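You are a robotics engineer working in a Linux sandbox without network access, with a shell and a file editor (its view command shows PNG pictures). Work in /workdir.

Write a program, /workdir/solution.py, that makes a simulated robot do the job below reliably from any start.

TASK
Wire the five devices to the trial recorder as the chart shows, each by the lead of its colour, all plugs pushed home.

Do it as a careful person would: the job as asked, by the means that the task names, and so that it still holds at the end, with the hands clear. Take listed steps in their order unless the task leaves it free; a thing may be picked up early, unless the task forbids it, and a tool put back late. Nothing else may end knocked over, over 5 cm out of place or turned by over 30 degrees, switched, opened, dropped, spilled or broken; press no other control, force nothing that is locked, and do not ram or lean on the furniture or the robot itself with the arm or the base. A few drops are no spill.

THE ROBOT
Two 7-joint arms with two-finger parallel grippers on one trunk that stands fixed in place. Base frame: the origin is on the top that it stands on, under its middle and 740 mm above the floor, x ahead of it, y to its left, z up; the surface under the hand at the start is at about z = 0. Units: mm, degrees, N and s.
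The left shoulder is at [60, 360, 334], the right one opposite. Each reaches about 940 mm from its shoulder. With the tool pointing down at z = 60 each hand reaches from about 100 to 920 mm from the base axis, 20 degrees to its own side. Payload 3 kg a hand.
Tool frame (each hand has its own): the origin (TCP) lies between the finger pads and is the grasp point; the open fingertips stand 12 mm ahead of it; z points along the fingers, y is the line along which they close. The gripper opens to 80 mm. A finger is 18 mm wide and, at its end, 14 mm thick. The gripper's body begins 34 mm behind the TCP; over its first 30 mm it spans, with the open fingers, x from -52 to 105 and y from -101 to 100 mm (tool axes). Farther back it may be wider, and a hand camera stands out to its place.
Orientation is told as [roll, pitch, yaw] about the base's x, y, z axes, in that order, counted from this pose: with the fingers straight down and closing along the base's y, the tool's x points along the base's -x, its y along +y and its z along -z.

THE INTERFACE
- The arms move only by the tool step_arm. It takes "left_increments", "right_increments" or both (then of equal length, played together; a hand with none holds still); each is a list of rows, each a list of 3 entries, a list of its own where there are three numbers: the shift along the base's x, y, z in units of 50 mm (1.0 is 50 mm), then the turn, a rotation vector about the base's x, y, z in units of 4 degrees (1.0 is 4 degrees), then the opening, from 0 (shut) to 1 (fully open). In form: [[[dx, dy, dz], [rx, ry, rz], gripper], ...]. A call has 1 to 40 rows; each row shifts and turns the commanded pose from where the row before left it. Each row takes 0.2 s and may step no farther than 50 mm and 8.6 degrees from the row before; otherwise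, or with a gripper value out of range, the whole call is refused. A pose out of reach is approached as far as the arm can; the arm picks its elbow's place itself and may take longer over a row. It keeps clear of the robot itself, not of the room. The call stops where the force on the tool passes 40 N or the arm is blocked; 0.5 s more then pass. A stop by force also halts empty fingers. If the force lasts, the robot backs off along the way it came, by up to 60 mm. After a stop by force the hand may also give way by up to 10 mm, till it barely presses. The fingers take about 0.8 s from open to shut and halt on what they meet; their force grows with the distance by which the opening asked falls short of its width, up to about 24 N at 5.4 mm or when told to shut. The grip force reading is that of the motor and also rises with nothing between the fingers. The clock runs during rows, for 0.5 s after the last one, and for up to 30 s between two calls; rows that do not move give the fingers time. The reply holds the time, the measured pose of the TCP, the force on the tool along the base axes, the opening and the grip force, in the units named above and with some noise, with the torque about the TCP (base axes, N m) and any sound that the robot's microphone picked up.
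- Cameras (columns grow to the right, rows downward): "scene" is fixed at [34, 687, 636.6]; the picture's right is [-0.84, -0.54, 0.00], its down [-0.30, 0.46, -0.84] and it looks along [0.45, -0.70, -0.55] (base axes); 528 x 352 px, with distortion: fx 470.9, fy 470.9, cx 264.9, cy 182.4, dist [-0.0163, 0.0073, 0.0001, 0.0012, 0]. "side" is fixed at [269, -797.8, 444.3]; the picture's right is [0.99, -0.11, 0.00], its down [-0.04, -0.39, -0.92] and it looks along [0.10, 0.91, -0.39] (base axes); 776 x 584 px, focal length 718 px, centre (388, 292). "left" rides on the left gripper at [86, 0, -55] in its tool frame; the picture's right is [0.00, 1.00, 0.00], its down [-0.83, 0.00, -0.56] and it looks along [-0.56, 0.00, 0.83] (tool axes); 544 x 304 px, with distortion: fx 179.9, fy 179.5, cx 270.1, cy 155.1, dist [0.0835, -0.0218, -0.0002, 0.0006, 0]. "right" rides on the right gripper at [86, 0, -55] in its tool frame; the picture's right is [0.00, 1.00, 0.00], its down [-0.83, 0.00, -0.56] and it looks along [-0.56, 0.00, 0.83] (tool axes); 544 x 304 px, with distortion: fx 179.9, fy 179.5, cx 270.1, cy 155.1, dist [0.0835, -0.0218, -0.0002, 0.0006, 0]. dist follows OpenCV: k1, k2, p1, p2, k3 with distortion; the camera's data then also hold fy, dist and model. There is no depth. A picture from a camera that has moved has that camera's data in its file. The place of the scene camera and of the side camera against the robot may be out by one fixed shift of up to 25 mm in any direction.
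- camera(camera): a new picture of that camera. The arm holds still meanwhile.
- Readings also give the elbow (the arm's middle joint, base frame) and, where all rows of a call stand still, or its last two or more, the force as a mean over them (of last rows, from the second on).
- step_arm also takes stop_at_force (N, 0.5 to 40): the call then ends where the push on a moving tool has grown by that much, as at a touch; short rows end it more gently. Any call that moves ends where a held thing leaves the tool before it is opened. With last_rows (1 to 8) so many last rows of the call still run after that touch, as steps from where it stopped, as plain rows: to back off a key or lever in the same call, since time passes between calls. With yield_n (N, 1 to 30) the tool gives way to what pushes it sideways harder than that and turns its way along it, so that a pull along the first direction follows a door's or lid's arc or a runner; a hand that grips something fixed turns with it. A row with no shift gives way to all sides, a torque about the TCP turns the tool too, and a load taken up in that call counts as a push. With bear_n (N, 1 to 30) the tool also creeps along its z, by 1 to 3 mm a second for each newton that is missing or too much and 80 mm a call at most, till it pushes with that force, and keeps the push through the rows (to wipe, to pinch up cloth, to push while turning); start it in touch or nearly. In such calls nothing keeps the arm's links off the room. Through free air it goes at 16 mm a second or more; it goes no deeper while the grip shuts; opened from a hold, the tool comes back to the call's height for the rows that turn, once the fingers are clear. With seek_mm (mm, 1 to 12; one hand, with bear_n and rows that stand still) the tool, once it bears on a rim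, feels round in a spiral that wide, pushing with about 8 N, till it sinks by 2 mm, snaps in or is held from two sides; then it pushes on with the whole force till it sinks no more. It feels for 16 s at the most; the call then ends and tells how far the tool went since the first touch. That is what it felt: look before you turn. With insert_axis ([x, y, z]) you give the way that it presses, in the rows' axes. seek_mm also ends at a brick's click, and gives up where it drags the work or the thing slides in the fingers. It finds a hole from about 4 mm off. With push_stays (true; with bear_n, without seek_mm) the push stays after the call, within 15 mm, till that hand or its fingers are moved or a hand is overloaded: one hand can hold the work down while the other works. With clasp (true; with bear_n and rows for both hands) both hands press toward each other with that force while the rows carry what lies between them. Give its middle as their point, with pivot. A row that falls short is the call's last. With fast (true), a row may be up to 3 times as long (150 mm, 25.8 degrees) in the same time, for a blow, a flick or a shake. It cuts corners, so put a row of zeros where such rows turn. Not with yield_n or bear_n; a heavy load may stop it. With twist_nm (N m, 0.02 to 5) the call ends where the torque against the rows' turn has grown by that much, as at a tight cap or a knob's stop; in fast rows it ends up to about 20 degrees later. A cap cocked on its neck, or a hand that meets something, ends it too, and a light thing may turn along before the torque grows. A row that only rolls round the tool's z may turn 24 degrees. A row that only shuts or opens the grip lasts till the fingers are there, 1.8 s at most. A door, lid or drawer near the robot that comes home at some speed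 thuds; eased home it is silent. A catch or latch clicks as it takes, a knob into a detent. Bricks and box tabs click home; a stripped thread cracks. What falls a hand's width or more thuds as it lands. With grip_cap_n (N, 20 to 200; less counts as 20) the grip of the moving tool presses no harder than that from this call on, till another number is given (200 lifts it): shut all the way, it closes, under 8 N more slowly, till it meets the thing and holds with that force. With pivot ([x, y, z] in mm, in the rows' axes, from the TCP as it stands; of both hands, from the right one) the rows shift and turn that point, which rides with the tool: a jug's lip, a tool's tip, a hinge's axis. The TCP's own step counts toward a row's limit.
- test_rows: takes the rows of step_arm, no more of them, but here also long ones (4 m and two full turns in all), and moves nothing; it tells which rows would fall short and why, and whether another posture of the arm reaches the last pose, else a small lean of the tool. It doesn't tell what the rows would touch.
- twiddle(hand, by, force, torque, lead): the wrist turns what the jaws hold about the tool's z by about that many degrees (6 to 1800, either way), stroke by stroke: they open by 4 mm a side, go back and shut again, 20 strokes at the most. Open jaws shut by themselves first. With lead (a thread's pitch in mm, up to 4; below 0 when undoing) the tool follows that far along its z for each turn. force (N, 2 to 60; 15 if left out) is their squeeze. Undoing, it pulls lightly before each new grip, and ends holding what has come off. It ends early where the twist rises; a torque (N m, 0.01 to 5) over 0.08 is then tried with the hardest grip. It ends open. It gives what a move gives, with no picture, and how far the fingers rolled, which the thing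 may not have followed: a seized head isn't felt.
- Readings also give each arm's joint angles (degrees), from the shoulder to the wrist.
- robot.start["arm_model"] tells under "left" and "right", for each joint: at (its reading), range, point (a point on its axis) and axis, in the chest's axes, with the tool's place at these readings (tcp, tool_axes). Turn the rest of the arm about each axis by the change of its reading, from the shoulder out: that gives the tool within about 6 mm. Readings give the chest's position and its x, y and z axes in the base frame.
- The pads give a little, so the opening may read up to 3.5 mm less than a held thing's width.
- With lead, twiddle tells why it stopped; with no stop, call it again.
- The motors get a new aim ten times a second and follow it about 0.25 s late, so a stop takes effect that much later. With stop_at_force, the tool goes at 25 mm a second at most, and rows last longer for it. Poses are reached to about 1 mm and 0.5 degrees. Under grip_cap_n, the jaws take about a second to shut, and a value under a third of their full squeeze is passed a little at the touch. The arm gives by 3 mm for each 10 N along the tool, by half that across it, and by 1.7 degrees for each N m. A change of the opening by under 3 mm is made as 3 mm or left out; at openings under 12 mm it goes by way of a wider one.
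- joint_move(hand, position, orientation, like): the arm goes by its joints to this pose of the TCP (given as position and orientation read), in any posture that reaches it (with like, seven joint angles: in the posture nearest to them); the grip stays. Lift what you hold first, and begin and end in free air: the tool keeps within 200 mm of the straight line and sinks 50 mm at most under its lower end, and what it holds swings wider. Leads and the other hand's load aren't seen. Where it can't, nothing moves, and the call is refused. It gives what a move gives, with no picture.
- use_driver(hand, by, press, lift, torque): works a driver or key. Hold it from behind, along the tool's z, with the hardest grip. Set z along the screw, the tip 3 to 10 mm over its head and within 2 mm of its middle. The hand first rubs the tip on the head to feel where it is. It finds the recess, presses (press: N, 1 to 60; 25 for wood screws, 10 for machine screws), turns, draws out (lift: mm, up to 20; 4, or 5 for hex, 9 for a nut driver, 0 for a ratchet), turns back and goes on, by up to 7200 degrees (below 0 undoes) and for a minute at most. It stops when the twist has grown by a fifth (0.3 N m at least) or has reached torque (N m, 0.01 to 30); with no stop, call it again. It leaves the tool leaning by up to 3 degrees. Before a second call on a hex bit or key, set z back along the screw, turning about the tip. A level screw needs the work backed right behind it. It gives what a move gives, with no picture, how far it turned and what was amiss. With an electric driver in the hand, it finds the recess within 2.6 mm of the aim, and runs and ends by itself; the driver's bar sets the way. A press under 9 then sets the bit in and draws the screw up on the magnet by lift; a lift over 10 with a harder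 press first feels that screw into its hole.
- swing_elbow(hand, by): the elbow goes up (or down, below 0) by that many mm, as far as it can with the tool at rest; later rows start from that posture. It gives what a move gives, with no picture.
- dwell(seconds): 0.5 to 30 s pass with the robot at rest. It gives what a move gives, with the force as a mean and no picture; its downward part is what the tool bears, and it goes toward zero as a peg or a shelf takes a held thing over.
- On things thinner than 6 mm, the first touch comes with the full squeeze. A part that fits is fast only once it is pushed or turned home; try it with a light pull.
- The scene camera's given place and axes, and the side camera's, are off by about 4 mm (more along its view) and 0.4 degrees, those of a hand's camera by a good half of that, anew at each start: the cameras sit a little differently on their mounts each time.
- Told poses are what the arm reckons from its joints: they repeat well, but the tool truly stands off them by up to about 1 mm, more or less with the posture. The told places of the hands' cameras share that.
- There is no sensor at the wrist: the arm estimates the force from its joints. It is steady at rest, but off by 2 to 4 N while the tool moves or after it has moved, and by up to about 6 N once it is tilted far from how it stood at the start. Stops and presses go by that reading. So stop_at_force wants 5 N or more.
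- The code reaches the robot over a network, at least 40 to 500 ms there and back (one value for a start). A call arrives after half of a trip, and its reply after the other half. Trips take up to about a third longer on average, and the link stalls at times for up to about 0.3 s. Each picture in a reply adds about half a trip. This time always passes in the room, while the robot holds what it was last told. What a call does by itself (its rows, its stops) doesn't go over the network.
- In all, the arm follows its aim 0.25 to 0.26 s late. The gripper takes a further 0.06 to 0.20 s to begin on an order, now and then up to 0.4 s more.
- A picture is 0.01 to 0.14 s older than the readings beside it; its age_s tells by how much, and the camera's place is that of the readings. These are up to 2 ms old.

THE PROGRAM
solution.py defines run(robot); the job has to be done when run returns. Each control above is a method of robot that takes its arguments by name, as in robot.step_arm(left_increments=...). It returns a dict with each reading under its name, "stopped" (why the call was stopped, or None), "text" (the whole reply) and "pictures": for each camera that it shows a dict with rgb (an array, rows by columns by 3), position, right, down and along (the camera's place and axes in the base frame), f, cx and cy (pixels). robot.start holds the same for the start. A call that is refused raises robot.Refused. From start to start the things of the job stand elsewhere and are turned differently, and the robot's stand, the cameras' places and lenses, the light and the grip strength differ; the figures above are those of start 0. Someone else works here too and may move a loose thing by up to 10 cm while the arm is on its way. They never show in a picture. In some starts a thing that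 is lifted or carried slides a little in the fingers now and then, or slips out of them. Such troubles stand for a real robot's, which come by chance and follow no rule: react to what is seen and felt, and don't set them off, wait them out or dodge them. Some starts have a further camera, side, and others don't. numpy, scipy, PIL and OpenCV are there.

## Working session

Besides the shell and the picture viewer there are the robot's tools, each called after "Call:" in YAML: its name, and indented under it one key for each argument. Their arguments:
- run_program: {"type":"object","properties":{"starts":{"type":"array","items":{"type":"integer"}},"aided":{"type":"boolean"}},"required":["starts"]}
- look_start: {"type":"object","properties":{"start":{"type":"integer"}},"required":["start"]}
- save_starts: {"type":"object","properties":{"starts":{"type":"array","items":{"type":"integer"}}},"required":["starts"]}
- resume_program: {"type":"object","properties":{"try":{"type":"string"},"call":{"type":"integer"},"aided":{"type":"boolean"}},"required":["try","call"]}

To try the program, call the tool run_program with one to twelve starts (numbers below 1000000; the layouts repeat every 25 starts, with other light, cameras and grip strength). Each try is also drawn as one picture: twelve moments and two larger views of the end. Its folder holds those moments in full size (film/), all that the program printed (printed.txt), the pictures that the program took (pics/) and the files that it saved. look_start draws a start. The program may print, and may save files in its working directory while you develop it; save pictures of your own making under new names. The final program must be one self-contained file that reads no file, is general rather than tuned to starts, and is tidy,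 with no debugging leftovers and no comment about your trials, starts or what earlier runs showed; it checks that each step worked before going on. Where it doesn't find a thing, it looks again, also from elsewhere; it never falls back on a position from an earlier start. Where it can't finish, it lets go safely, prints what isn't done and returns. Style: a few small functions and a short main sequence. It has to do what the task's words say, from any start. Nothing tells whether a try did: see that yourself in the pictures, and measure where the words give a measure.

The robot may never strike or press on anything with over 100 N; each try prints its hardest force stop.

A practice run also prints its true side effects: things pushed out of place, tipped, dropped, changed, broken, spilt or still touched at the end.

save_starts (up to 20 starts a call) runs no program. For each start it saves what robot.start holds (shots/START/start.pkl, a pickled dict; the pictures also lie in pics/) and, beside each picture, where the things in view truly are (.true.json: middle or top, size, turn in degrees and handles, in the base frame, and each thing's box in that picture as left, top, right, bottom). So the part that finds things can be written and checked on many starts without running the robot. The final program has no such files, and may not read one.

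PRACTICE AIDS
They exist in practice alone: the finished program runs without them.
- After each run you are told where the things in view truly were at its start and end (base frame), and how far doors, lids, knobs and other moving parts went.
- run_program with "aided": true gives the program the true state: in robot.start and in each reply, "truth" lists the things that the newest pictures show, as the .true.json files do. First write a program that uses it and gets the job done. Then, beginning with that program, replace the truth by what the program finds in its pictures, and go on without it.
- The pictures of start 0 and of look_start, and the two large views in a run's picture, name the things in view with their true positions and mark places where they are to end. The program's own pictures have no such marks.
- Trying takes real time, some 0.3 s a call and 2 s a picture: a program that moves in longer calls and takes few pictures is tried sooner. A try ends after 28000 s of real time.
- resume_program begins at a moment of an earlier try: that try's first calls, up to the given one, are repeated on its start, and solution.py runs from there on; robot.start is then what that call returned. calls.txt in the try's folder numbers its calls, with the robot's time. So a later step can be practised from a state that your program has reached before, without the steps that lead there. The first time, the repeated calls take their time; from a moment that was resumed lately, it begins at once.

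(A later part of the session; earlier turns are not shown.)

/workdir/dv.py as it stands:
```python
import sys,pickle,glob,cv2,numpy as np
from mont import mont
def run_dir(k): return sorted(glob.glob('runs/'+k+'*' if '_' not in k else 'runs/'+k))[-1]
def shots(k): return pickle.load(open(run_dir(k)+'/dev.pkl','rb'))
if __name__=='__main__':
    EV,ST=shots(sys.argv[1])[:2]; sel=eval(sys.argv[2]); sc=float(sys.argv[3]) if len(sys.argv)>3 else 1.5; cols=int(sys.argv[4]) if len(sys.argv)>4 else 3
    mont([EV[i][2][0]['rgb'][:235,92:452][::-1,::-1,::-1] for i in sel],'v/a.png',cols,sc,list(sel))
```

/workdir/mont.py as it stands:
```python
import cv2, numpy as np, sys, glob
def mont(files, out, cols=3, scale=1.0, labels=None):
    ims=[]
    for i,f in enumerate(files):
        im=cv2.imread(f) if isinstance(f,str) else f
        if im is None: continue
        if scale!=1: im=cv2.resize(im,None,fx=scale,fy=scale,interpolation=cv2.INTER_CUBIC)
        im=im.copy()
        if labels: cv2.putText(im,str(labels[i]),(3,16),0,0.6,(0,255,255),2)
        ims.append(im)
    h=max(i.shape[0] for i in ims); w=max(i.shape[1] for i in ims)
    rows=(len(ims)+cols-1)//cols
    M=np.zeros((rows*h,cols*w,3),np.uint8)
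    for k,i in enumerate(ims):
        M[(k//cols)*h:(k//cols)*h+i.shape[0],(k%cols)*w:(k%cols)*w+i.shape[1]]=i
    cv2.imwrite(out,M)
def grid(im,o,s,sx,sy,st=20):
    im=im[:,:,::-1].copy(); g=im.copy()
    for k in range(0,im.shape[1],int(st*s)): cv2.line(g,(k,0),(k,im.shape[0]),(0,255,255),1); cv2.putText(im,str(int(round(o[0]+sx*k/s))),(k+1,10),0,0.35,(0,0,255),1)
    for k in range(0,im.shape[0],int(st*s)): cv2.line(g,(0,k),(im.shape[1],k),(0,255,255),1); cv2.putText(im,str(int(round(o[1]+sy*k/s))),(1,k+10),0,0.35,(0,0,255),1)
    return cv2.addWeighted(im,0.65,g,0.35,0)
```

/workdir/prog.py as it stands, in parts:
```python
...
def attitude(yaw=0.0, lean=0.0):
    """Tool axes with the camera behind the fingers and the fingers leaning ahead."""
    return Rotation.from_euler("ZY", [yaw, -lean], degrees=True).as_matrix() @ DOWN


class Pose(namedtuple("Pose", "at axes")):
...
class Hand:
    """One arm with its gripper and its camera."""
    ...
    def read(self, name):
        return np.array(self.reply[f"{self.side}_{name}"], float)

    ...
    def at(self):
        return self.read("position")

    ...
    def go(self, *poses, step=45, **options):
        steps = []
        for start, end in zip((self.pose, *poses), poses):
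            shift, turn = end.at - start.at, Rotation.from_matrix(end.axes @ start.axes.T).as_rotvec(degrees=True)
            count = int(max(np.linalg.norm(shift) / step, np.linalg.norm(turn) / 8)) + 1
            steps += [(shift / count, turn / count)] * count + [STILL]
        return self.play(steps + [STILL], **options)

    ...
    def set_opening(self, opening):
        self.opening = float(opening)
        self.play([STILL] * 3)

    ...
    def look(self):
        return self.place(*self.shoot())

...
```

```bash
cd /workdir && grep -A48 "SURVEY pic35 " runs/025_start33/dev.txt | cut -c1-175; python top.py 3 025_start33:32,35,38,44,51,57 2>/dev/null
```

```text
SURVEY pic35 t476 home 6 filled 6 blu(388,234,35) blu(295,271,48) ora(469,406,48) ora(429,58,-62)
  out dMIC:0.5 dSCR:0.0 dSTO:-3.0 rMIC:-1.5 rSCR:-0.5 rSTO:0.0
 plan left orange (429.3,57.6) yaw-62 fit0.78 skew28 lean10 hold16 op46 c41 cost3268 -> recHEAT
 aim pic37 left orange (429.6,59.2) yaw-62 fit0.92 skew28 lean10 hold16 op46 c40 cost166 -> recHEAT
   grip (428.5,59.5,15.3) w 16.2 F (1.1,-1.4,0.0)
 take True 16.2
   .t500 (474.4,95.5,43.4) F (-6.0,-3.4,-0.6) w 16.2  
   .t507 (478.6,95.1,43.3) F (-4.3,0.7,0.6) w 16.2  stopped in row 2 (left hand): it sank and bears again, or is held from
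   .t508 (479.5,95.4,43.6) F (-8.1,0.2,1.1) w 16.2  
   .t509 (480.9,95.5,43.4) F (-12.0,2.5,3.5) w 16.2  
   .t510 (483.2,95.7,43.7) F (-11.9,2.4,1.4) w 16.2  
   .t511 (484.4,95.8,43.7) F (-15.2,1.4,3.0) w 16.2  
   .t512 (485.2,95.9,43.7) F (-20.5,-0.5,2.3) w 16.2  
   .t514 (484.0,95.8,43.4) F (-4.4,-3.3,-1.9) w 16.2  
   .t515 (476.3,96.7,45.5) F (-0.7,-1.2,-0.9) w 16.2  
   .t516 (474.7,95.1,42.7) F (-0.2,0.4,1.7) w 16.2  
   .t521 (483.8,96.4,43.7) F (-4.2,1.7,0.4) w 16.2  stopped in row 2 (left hand): it sank and bears again, or is held from
   .t522 (483.9,96.4,43.8) F (-11.0,1.9,2.1) w 16.2  
   .t523 (484.9,96.3,43.9) F (-15.2,2.0,3.7) w 16.2  
   .t524 (485.7,96.7,43.9) F (-19.0,-1.3,2.9) w 16.2  
   .t526 (486.5,96.5,44.3) F (-24.5,0.4,2.3) w 16.2  
   .t527 (485.0,96.3,44.1) F (-5.1,-1.1,-4.4) w 16.2  
   .t528 (476.9,97.1,45.2) F (-0.2,-0.4,0.4) w 16.2  
 plug_in False seated at (493.5,95.2,43.1) NOT HOME
   .t534 (428.7,34.4,74.2) F (1.7,5.6,-3.4) w 16.2  stopped in row 5 (left hand): the force on the tool changed by as much
   .t542 (418.3,37.6,70.9) F (2.4,1.2,-3.3) w 27.4  stopped in row 4 (left hand): the force on the tool changed by as much
   .t545 (445.0,48.3,85.4) F (2.6,-2.9,-5.3) w 27.1  stopped in row 6 (left hand): the force on the tool changed by as much
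   .t548 (444.3,26.4,74.9) F (0.1,0.0,-2.4) w 27.4  stopped in row 5 (left hand): the force on the tool changed by as much
 LAY (422.0,8.0,0.0)
   .t551 (438.3,78.8,139.4) F (5.1,-7.4,-15.3) w 78.9 thud stopped in row 4 (left hand): the force on the tool passed its limit a
   .t553 (446.7,74.2,147.1) F (2.8,-6.3,-17.0) w 79.2  stopped in row 3 (left hand): the force on the tool passed its limit a
   unfold 139.4 [ 34.   6.   2. 147.  -1.  21.  36.] [ 35.   5.   1. 148.  -8.  16.  42.] [447.  74. 147.]
 * UNFOLD139
   .t557 (433.1,80.7,140.2) F (7.4,-12.0,-18.8) w 78.5  stopped in row 2 (left hand): the force on the tool passed its limit a
   .t561 (433.0,91.3,134.2) F (8.3,-16.5,-16.2) w 78.5  stopped in row 2 (left hand): the force on the tool passed its limit a
SURVEY pic38 t561 home 4 filled 5 blu(414,275,67) ora(446,37,-45)
  out dSCR:0.5 dSTO:-0.5 rMIC:-3.5 rSCR:-2.5 rSTO:-1.0
 * views6 found7
   .t566 (435.7,98.5,130.0) F (5.9,-17.2,-18.2) w 78.2  stopped in row 2 (left hand): the force on the tool passed its limit a
   .t567 (440.7,89.2,142.2) F (7.4,-18.8,-22.8) w 78.5  stopped in row 2 (left hand): the force on the tool passed its limit a
   unfold 130.0 [ 32.   5.   4. 151.  12.  16.  21.] [ 32.   4.   4. 152.  10.  12.  23.] [441.  89. 142.]
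 * UNFOLD130
   .t576 (465.4,-195.7,40.6) F (0.1,1.4,0.7) w 9.6  stopped in row 7 (right hand): the force on the tool changed by as muc
   .t578 (465.8,-195.5,40.5) F (-4.6,1.7,-0.1) w 9.6  
   .t579 (466.2,-195.2,40.6) F (-10.9,2.0,0.2) w 9.9  
   .t580 (466.4,-194.9,40.4) F (-19.3,-0.6,1.9) w 9.9  
   .t581 (466.6,-194.9,40.3) F (-26.7,0.7,2.8) w 9.9  
   .t582 (466.7,-194.8,40.3) F (-31.9,-0.2,2.1) w 9.9  
 PRESS device STOP True
```

View /workdir/v/a.png

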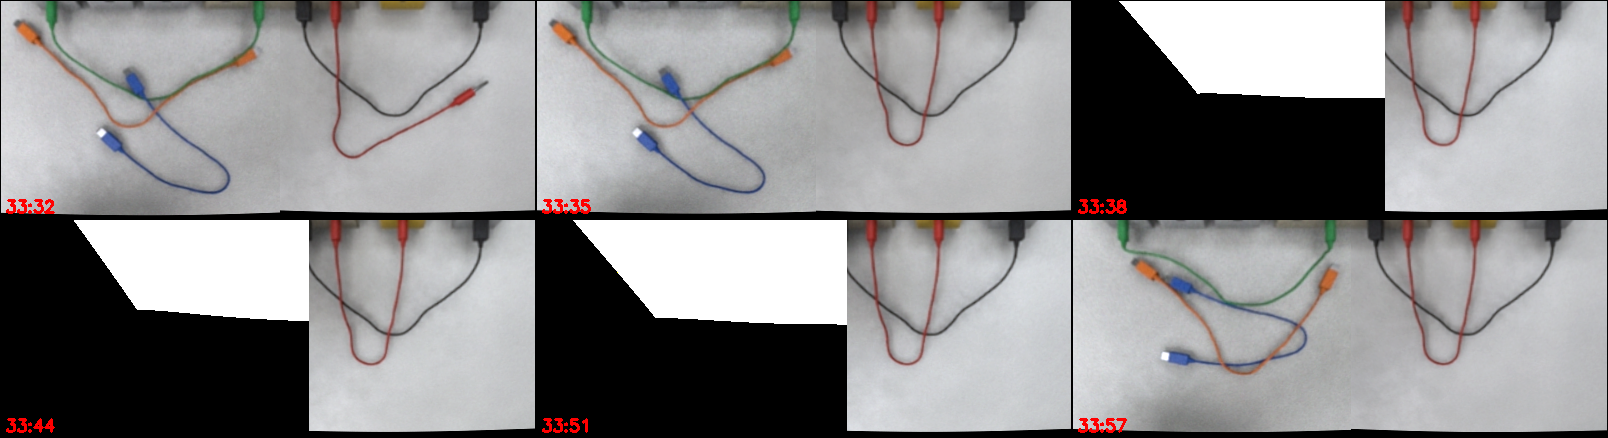

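```bash
cd /workdir && python - <<'EOF'
from dv import *
EV,ST=shots('025_start33')[:2]
sel=[37,38,40,44,50,51]
print([(i,EV[i][1],EV[i][2][1].round().tolist()) for i in sel])
mont([EV[i][2][0]['rgb'][::-1,::-1,::-1] for i in sel],'v/a.png',3,1.0,sel)
EOF
ls runs/025_start33/film
```

```text
[(37, 'left', [411.0, 59.0, 75.0]), (38, 'left', [447.0, 74.0, 147.0]), (40, 'left', [433.0, 81.0, 140.0]), (44, 'left', [444.0, 79.0, 152.0]), (50, 'left', [409.0, 89.0, 127.0]), (51, 'left', [439.0, 84.0, 134.0])]
00_0s.png
01_42s.png
02_78s.png
03_149s.png
04_222s.png
05_316s.png
06_446s.png
07_614s.png
08_804s.png
09_996s.png
10_1164s.png
11_1307s.png
```

View /workdir/v/a.png

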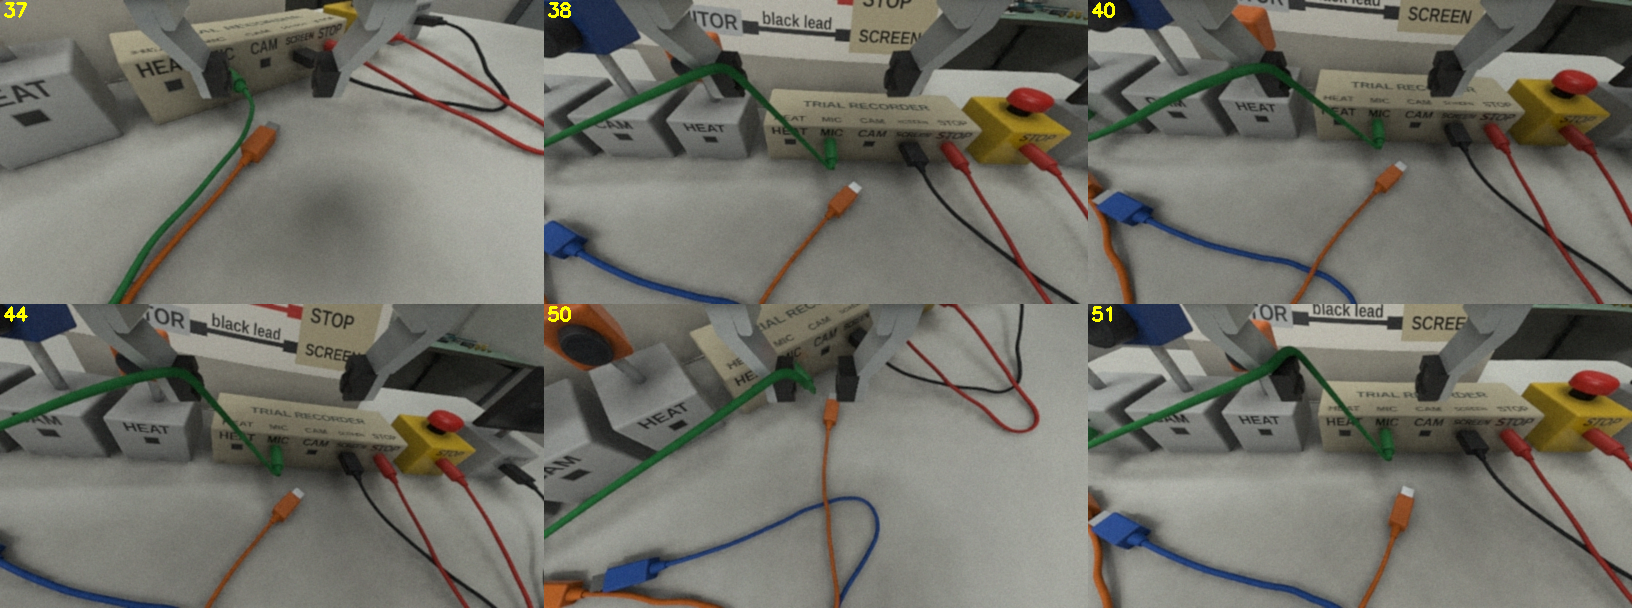

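```bash
cd /workdir && awk '$2>525 && $2<552' runs/025_start33/calls.txt; cat prog.py > solution.py && cat >> solution.py <<'EOF'

def run(robot):
    h = Hand(robot, "left"); h.opening = 27
    def rep(tag, ok): print(tag, ok, h.at.round(), h.read("ft_force"), h.read("orientation"), h.read("joint angles").round())
    rep("start", 1)
    y = h.at[1] + 10
    rep("lean", h.go(Pose(np.array([455, y, 70.]), attitude(0, 45)), step=25, stop_at_force=10)); h.look()
    rep("up", h.go(Pose(np.array([455, y, 190.]), attitude(0, 45)), step=25, stop_at_force=10)); h.look()
EOF
```

```text
229 525.5 s step_arm
230 526.7 s step_arm
231 527.9 s step_arm
232 529.8 s step_arm
233 533.6 s step_arm
234 536.9 s step_arm
235 538.3 s step_arm
236 541.7 s step_arm
237 545.2 s step_arm
238 548.4 s step_arm
239 550.6 s step_arm
```

Call:
resume_program:
  try: "025_start33"
  call: 236

```text
start 33: the program ran to its end; ended at 546 s after 4 calls; force stops 0; side effects: rr green lead is still touched; picture: runs/026_start33/film.png
truly, at the start (base frame, mm): green lead middle [220.0, 155.0, 3.0]; green plug middle [352.0, 141.0, 8.0], turned -105.0 degrees; green plug middle [340.0, 96.0, 8.0], turned -105.0 degrees; blue lead middle [252.0, 213.0, 4.0]; blue plug middle [342.0, 301.0, 7.0], turned -57.0 degrees; blue plug middle [368.0, 261.0, 7.0], turned -57.0 degrees; orange lead middle [348.0, 52.0, 3.0]; orange plug middle [473.0, 55.0, 7.0], turned -100.0 degrees; orange plug middle [465.0, 8.0, 7.0], turned -100.0 degrees; red lead middle [245.0, -357.0, 3.0]; red plug middle [335.0, -258.0, 8.0], turned -53.0 degrees; red plug middle [364.0, -296.0, 8.0], turned -53.0 degrees; black lead middle [265.0, -95.0, 3.0]; black plug middle [388.0, -78.0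, 6.0], turned -93.0 degrees; black plug middle [385.0, -126.0, 6.0], turned -94.0 degrees; wiring chart middle [727.0, 93.0, 173.0], turned -91.0 degrees
truly, at the end (base frame, mm): green lead middle [447.0, 179.0, 41.0]; green plug middle [503.0, 355.0, 35.0], turned -89.0 degrees; green plug middle [504.0, 48.0, 36.0], turned -91.0 degrees; blue lead middle [323.0, 141.0, 6.0]; blue plug middle [300.0, 281.0, 7.0], turned -10.0 degrees; blue plug middle [460.0, 198.0, 13.0], turned -59.0 degrees; orange lead middle [351.0, 176.0, 4.0]; orange plug middle [441.0, 331.0, 7.0], turned -35.0 degrees; orange plug middle [443.0, 35.0, 7.0], turned -126.0 degrees; red lead middle [374.0, -144.0, 17.0]; red plug middle [503.0, -96.0, 35.0], turned -90.0 degrees; red plug middle [504.0, -195.0, 35.0], turned -90.0 degrees; black lead middle [395.0, -179.0, 18.0]; black plug middle [493.0, -48.0, 35.0], turned -90.0 degrees; black plug middle [493.0, -310.0, 36.0], turned -90.0 degrees; wiring chart middle [727.0, 93.0, 173.0], turned -91.0 degrees
start 1 [418.  38.  71.] [ 2.4  1.2 -3.3] [-0.2 -3.5 -0.1] [ 35.  18.   6. 142. -13.  17.  53.]
lean True [454.  48.  70.] [ 0.  -1.  -0.4] [  0.3 -45.2   0. ] [111.  54. -58. 149.  -3. -21.  76.]
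up False [454.  47.  75.] [ 0.1 -2.7 -3.4] [  0.2 -45.    0. ] [111.  54. -59. 149.  -3. -20.  76.]
```

```bash
cd /workdir && ls runs/026_start33/pics runs/026_start33/film | head -30; python - <<'EOF'
import glob,cv2
from mont import mont
f=sorted(glob.glob('runs/026_start33/pics/*left.png'))[-2:]; g=sorted(glob.glob('runs/026_start33/film/*.png'))[-1]
print(f,cv2.imread(g).shape)
mont([cv2.imread(x)[::-1,::-1] for x in f],'v/a.png',2,1.2)
EOF
```

```text
runs/026_start33/film:
00_0s.png
01_25s.png
02_53s.png
03_72s.png
04_103s.png
05_132s.png
06_183s.png
07_236s.png
08_297s.png
09_358s.png
10_446s.png
11_546s.png

runs/026_start33/pics:
280_left.json
280_left.png
282_left.json
282_left.png
['runs/026_start33/pics/280_left.png', 'runs/026_start33/pics/282_left.png'] (400, 640, 3)
```

View /workdir/v/a.png

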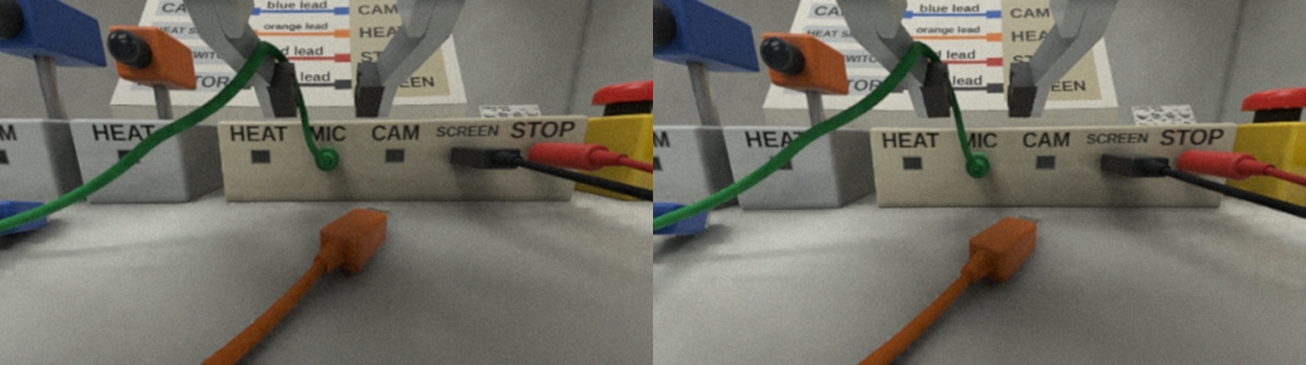

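```bash
cd /workdir && python rp.py 025_start33:37 025_start33:35 2>/dev/null
```

```text
025_start33:37 0.9239049284011264 left orange (430,59) yaw-62 skew28 lean10 hold16 op46 cost166 -> recHEAT back0
  CHOICE left orange (429,58) yaw-62 skew28 lean10 hold16 op46 cost3168 -> recHEAT back0 ('orange', 'blue')
025_start33:35 3.6s home {'rSCREEN': np.float64(-0.5), 'dSCREEN': np.float64(0.0), 'rMIC': np.float64(-1.5), 'dMIC': np.float64(0.5), 'rSTOP': np.float64(0.0), 'dSTOP': np.float64(-3.0)}
    left blue (388,234) yaw35 skew0 lean10 hold26 op30 cost240 -> recCAM back0
    right blue (295,271) yaw48 skew0 lean10 hold26 op30 cost52 -> recCAM back0
    right orange (469,406) yaw48 skew0 lean6 hold144 op13 cost853 -> ~devHEAT back70
    left orange (429,58) yaw-62 skew28 lean10 hold16 op46 cost145 -> recHEAT back0
```

View /workdir/v/a.png

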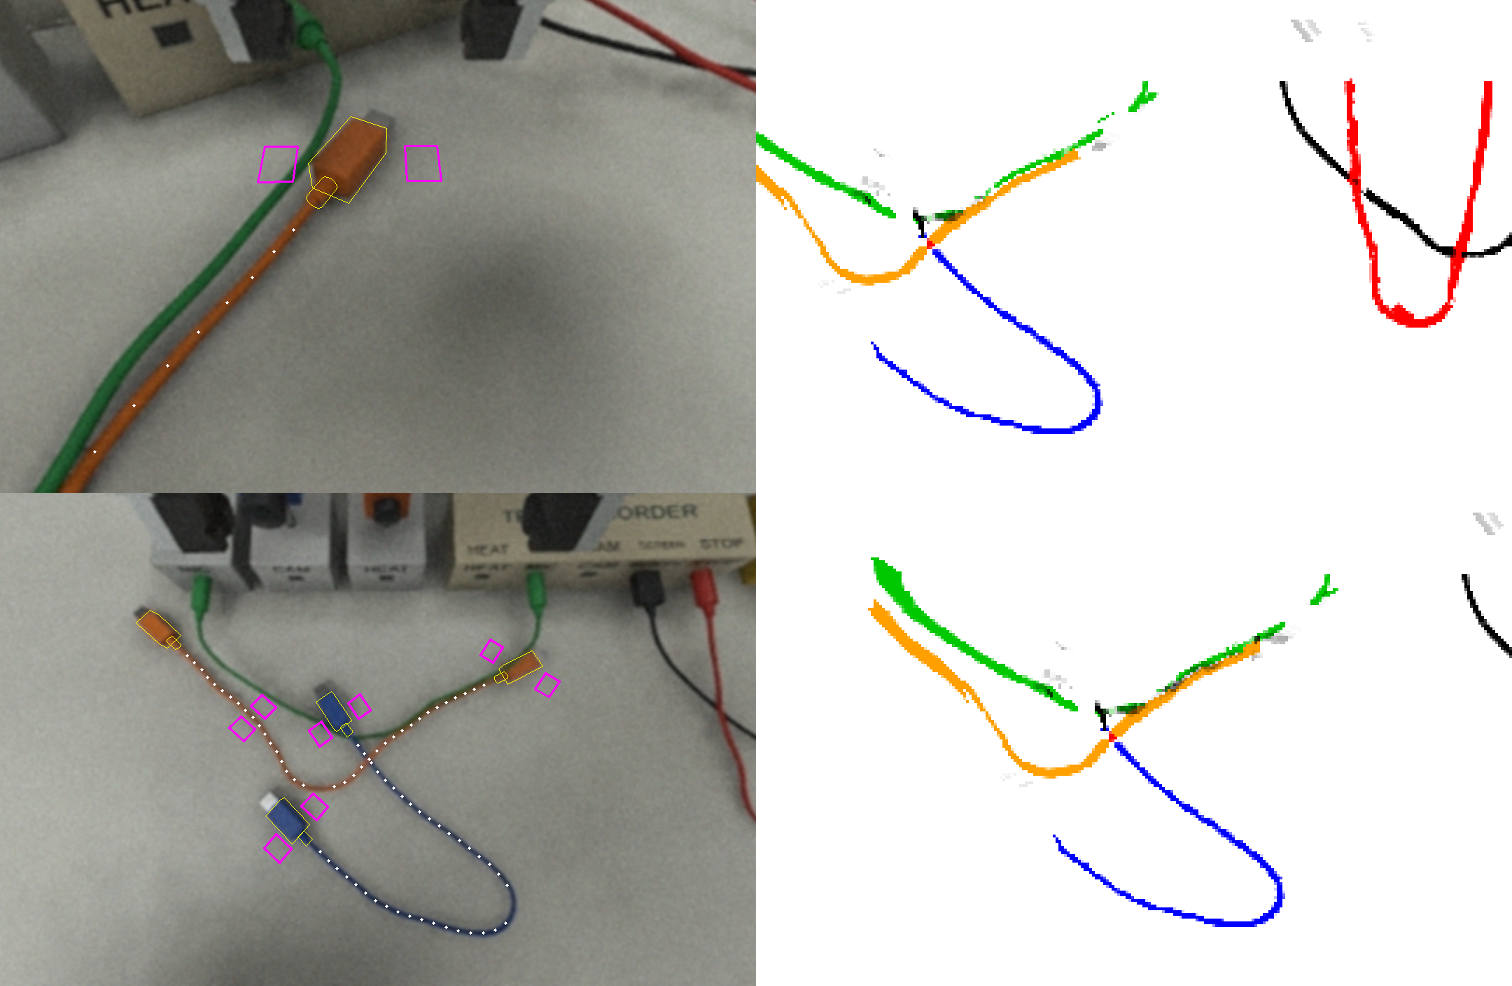

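```bash
cd /workdir && cat prog.py > solution.py && cat >> solution.py <<'EOF'

def run(robot):
    h = Hand(robot, "left"); h.opening = 27
    def rep(tag, ok): print(tag, ok, h.at.round(), h.read("ft_force"), h.read("orientation"), h.read("grip_width")); return ok
    rep("start", 1)
    y0 = h.at[1]
    h.set_opening(60)
    for dy, yaw in ((120, 0), (-120, 0), (120, -60), (120, 60)):
        rep("side%d" % dy, h.go(Pose(np.array([440, y0 + dy, 55.]), attitude(yaw, 15)), step=25, stop_at_force=10)); h.look()
        ok = rep("up", h.go(Pose(np.r_[h.at[:2], 200.], attitude(yaw, 15)), step=25, stop_at_force=8)); h.look()
        if ok: break
EOF
```

```text
(no output)
```

Call:
resume_program:
  try: "025_start33"
  call: 236

```text
start 33: the program ran to its end; ended at 556 s after 5 calls; force stops 0; side effects: none; picture: runs/027_start33/film.png
truly, at the start (base frame, mm): green lead middle [220.0, 155.0, 3.0]; green plug middle [352.0, 141.0, 8.0], turned -105.0 degrees; green plug middle [340.0, 96.0, 8.0], turned -105.0 degrees; blue lead middle [252.0, 213.0, 4.0]; blue plug middle [342.0, 301.0, 7.0], turned -57.0 degrees; blue plug middle [368.0, 261.0, 7.0], turned -57.0 degrees; orange lead middle [348.0, 52.0, 3.0]; orange plug middle [473.0, 55.0, 7.0], turned -100.0 degrees; orange plug middle [465.0, 8.0, 7.0], turned -100.0 degrees; red lead middle [245.0, -357.0, 3.0]; red plug middle [335.0, -258.0, 8.0], turned -53.0 degrees; red plug middle [364.0, -296.0, 8.0], turned -53.0 degrees; black lead middle [265.0, -95.0, 3.0]; black plug middle [388.0, -78.0, 6.0], turned -93.0 degrees; black plug middle [385.0, -126.0, 6.0], turned -94.0 degrees; wiring chart middle [727.0, 93.0, 173.0], turned -91.0 degrees
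truly, at the end (base frame, mm): green lead middle [431.0, 188.0, 31.0]; green plug middle [503.0, 355.0, 35.0], turned -89.0 degrees; green plug middle [504.0, 48.0, 35.0], turned -91.0 degrees; blue lead middle [320.0, 144.0, 3.0]; blue plug middle [300.0, 281.0, 7.0], turned -10.0 degrees; blue plug middle [440.0, 223.0, 10.0], turned -43.0 degrees; orange lead middle [352.0, 178.0, 4.0]; orange plug middle [441.0, 331.0, 7.0], turned -35.0 degrees; orange plug middle [443.0, 36.0, 7.0], turned -131.0 degrees; red lead middle [374.0, -144.0, 17.0]; red plug middle [503.0, -96.0, 35.0], turned -90.0 degrees; red plug middle [504.0, -195.0, 35.0], turned -90.0 degrees; black lead middle [395.0, -179.0, 18.0]; black plug middle [493.0, -48.0, 35.0], turned -90.0 degrees; black plug middle [493.0, -310.0, 36.0], turned -90.0 degrees; wiring chart middle [727.0, 93.0, 173.0], turned -91.0 degrees
start 1 [418.  38.  71.] [ 2.4  1.2 -3.3] [-0.2 -3.5 -0.1] 27.4
side120 True [440. 158.  56.] [-1.8 -2.7 -0.8] [  0.2 -14.7   0.3] 60.4
up True [439. 158. 200.] [-0.2 -0.5 -1.7] [ -0.2 -14.9  -0.1] 60.4
```

```bash
cd /workdir && grep -A22 "SURVEY pic53 " runs/025_start46/dev.txt | cut -c1-175; python - <<'EOF'
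from dv import shots
from scipy.spatial.transform import Rotation as R
import numpy as np
EV,ST=shots('025_start46')[:2]
for k in range(55,65): print(k,EV[k][1],EV[k][2][1].round(),R.from_matrix(EV[k][2][2]@np.diag([-1,1,-1])).as_euler('xyz',degrees=True).round())
EOF
grep -B7 "STOP False" runs/025_start32/dev.txt runs/025_start34/dev.txt | cut -c1-130; grep -c "   unfold" runs/025_start*/dev.txt; grep -h "   unfold" runs/025_start[2-4][^3]/dev.txt | head -20
```

```text
SURVEY pic53 t734 home 9 filled 9 blu(402,250,-42)
  out dCAM:1.0 dHEA:1.0 dMIC:0.5 dSCR:-0.5 dSTO:-3.0 rHEA:0.5 rMIC:2.0 rSCR:2.5 rSTO:0.0
 plan left blue (401.9,249.7) yaw-42 fit0.81 skew0 lean6 hold94 op17 c0 cost3381 -> ~recCAM
 aim pic55 left blue (404.1,248.6) yaw-43 fit0.94 skew0 lean6 hold94 op17 c0 cost2391 -> ~recCAM
 * back97
   grip (347.9,304.2,13.6) w 3.2 F (-0.1,-0.7,1.6)
 take None 17.2
   unfold 51.5 [-111.   -7.  131.  174.  100.    7. -127.] [-124.   -5.  143.  174.  100.    4. -128.] [276. 374.  55.]
 * UNFOLD51
SURVEY pic56 t768 home 6 filled 6 gre(507,130,1) ora(502,177,1)
  out dCAM:-3.0 dMIC:-5.0 dSCR:-1.0 dSTO:-3.0 rSCR:-1.0 rSTO:0.5
 * views6 found8
 plan left green (507.3,130.4) yaw1 fit0.72 skew25 lean6 hold74 op24 c244 cost3458 -> ~recMIC
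 aim pic62 left green (507.3,130.4) yaw1 fit0.72 skew25 lean6 hold74 op24 c244 cost3458 -> ~recMIC
 * back70
   grip (452.6,146.6,13.3) w 0.0 F (-1.1,0.9,0.0)
 take None 24.0
   .t798 (410.5,189.5,280.3) F (-1.9,2.0,-0.1) w 79.6  
   unfold 280.1 [-43. -26.  61. 137.  27.  80.   1.] [ 11. -13.  11. 138.  10.  73.  17.] [410. 190. 280.]
SURVEY pic63 t798 home 6 filled 9 blu(333,271,-78)
  out dCAM:0.5 dHEA:0.0 dMIC:0.5 dSCR:-1.0 dSTO:-3.0 rHEA:0.0 rMIC:2.0 rSCR:1.5 rSTO:0.5
   .t814 (466.0,235.4,40.8) F (-9.4,0.6,-0.4) w 9.2  
   .t815 (466.3,235.3,40.8) F (-16.8,1.1,1.6) w 9.2  
55 left [374. 273.  75.] [ -0. -10. -50.]
56 left [276. 374.  55.] [  0.  -4. -48.]
57 right [ 409. -190.  280.] [-0. 20.  0.]
58 left [281. 366.  57.] [  1.  -3. -46.]
59 right [ 390. -130.  180.] [ 0.  5. -0.]
60 left [282. 365.  57.] [  1.  -3. -45.]
61 right [ 400. -340.  180.] [-0.  5. -0.]
62 left [288. 357.  58.] [  0.  -3. -44.]
63 left [410. 190. 280.] [ 0. 20.  0.]
64 right [ 409. -190.  279.] [-0. 20. -0.]
runs/025_start32/dev.txt-   .t824 (410.1,439.7,300.3) F (0.4,-1.2,-1.4) w 24.1  
runs/025_start32/dev.txt-   .t834 (465.2,-97.1,40.4) F (-1.5,-0.2,0.5) w 9.9  
runs/025_start32/dev.txt-   .t835 (465.6,-97.2,40.4) F (-8.3,0.8,0.5) w 10.2  
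runs/025_start32/dev.txt-   .t836 (465.7,-97.0,40.3) F (-14.2,-0.7,0.5) w 10.2  
runs/025_start32/dev.txt-   .t838 (466.2,-96.7,40.2) F (-19.2,-0.5,1.3) w 10.2  
runs/025_start32/dev.txt-   .t839 (466.3,-96.6,40.1) F (-25.4,-1.9,2.1) w 10.2  
runs/025_start32/dev.txt-   .t840 (466.5,-96.6,40.1) F (-32.0,-1.2,1.2) w 10.6  
runs/025_start32/dev.txt: PRESS recorder STOP False
--
runs/025_start34/dev.txt-   .t987 (464.9,-96.2,40.3) F (-3.8,1.1,1.4) w 10.5  stopped in row 7 (right hand): the force on the tool
runs/025_start34/dev.txt-   .t988 (465.2,-96.2,40.2) F (-8.7,0.9,2.1) w 10.5  
runs/025_start34/dev.txt-   .t990 (470.3,-95.7,41.2) F (1.4,1.9,0.0) w 13.3  
runs/025_start34/dev.txt-   .t992 (470.3,-95.8,41.0) F (-7.8,0.1,-0.1) w 13.3  
runs/025_start34/dev.txt-   .t993 (470.5,-95.8,40.9) F (-13.4,-0.8,1.3) w 13.3  
runs/025_start34/dev.txt-   .t994 (470.6,-95.7,40.8) F (-19.0,-2.0,2.3) w 13.3  
runs/025_start34/dev.txt-   .t995 (472.1,-95.7,40.8) F (-21.3,0.0,0.7) w 13.3  
runs/025_start34/dev.txt: PRESS recorder STOP False
runs/025_start26/dev.txt:1
runs/025_start28/dev.txt:1
runs/025_start30/dev.txt:4
runs/025_start32/dev.txt:4
runs/025_start33/dev.txt:7
runs/025_start34/dev.txt:6
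runs/025_start35/dev.txt:4
runs/025_start44/dev.txt:4
runs/025_start45/dev.txt:1
runs/025_start46/dev.txt:5
runs/025_start47/dev.txt:5
runs/025_start48/dev.txt:4
   unfold 279.8 [-86.  34. 114. 138. -20.  76.  45.] [ 11. -13.  11. 138.  10.  73.  16.] [410. 189. 280.]
   unfold 279.2 [-57. -45.  70. 135.  41.  90. -11.] [ 11. -13.  11. 138.  10.  73.  17.] [ 410. -190.  280.]
   unfold 280.0 [-52. -36.  67. 136.  35.  85.  -6.] [ 24. -13.  -2. 138.   7.  73.  20.] [ 410. -190.  280.]
   unfold 280.1 [-47. -32.  64. 137.  31.  82.  -3.] [ 24. -12.  -2. 138.   8.  73.  19.] [ 410. -190.  280.]
   unfold 280.0 [-58. -46.  70. 135.  41.  91. -12.] [ 24. -13.  -2. 138.   8.  73.  19.] [410. 190. 280.]
   unfold 280.3 [-115.   17.  139.  139.   -2.   72.   28.] [ 24. -13.  -1. 138.   8.  73.  19.] [410. 190. 280.]
   unfold 280.2 [-53. -39.  68. 136.  36.  86.  -8.] [ 11. -13.  11. 139.  10.  73.  17.] [ 410. -190.  280.]
   unfold 280.2 [-50. -35.  66. 136.  34.  84.  -5.] [ 31. -13.  -8. 138.   6.  73.  21.] [410. 190. 280.]
   unfold 280.7 [-58. -47.  70. 135.  42.  92. -13.] [ 31. -13.  -8. 138.   6.  73.  20.] [410. 190. 280.]
   unfold 280.6 [-51. -35.  67. 136.  34.  84.  -5.] [ 30. -13.  -8. 139.   6.  73.  20.] [410. 190. 279.]
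   unfold 280.9 [-54. -41.  69. 136.  38.  88.  -9.] [ 11. -13.  11. 138.  10.  73.  17.] [410. 191. 280.]
   unfold 280.0 [-58. -45.  71. 135.  41.  91. -12.] [ 11. -13.  11. 138.  10.  74.  17.] [410. 190. 280.]
   unfold 280.0 [-55. -42.  69. 136.  38.  88. -10.] [ 11. -13.  11. 138.  10.  74.  17.] [410. 190. 280.]
   unfold 280.0 [-56. -42.  70. 136.  39.  88. -10.] [ 24. -12.  -2. 138.   7.  73.  19.] [ 410. -190.  280.]
   unfold 279.7 [-49. -34.  66. 137.  33.  83.  -4.] [ 11. -13.  11. 138.  10.  74.  17.] [410. 190. 280.]
   unfold 279.5 [-51. -35.  67. 136.  34.  84.  -6.] [ 12. -13.  10. 138.  10.  73.  17.] [410. 191. 280.]
   unfold 279.9 [-40. -25.  59. 137.  26.  79.   2.] [ 11. -13.  11. 138.  10.  74.  17.] [ 410. -190.  280.]
   unfold 279.8 [-57. -44.  70. 135.  40.  89. -11.] [ 11. -13.  11. 138.  10.  73.  17.] [410. 190. 280.]
   unfold 280.7 [-56. -43.  70. 135.  39.  89. -10.] [ 11. -13.  11. 138.  10.  74.  17.] [ 410. -190.  280.]
   unfold 280.1 [-52. -36.  67. 136.  35.  85.  -6.] [ 11. -13.  11. 138.  10.  73.  17.] [410. 190. 280.]
```

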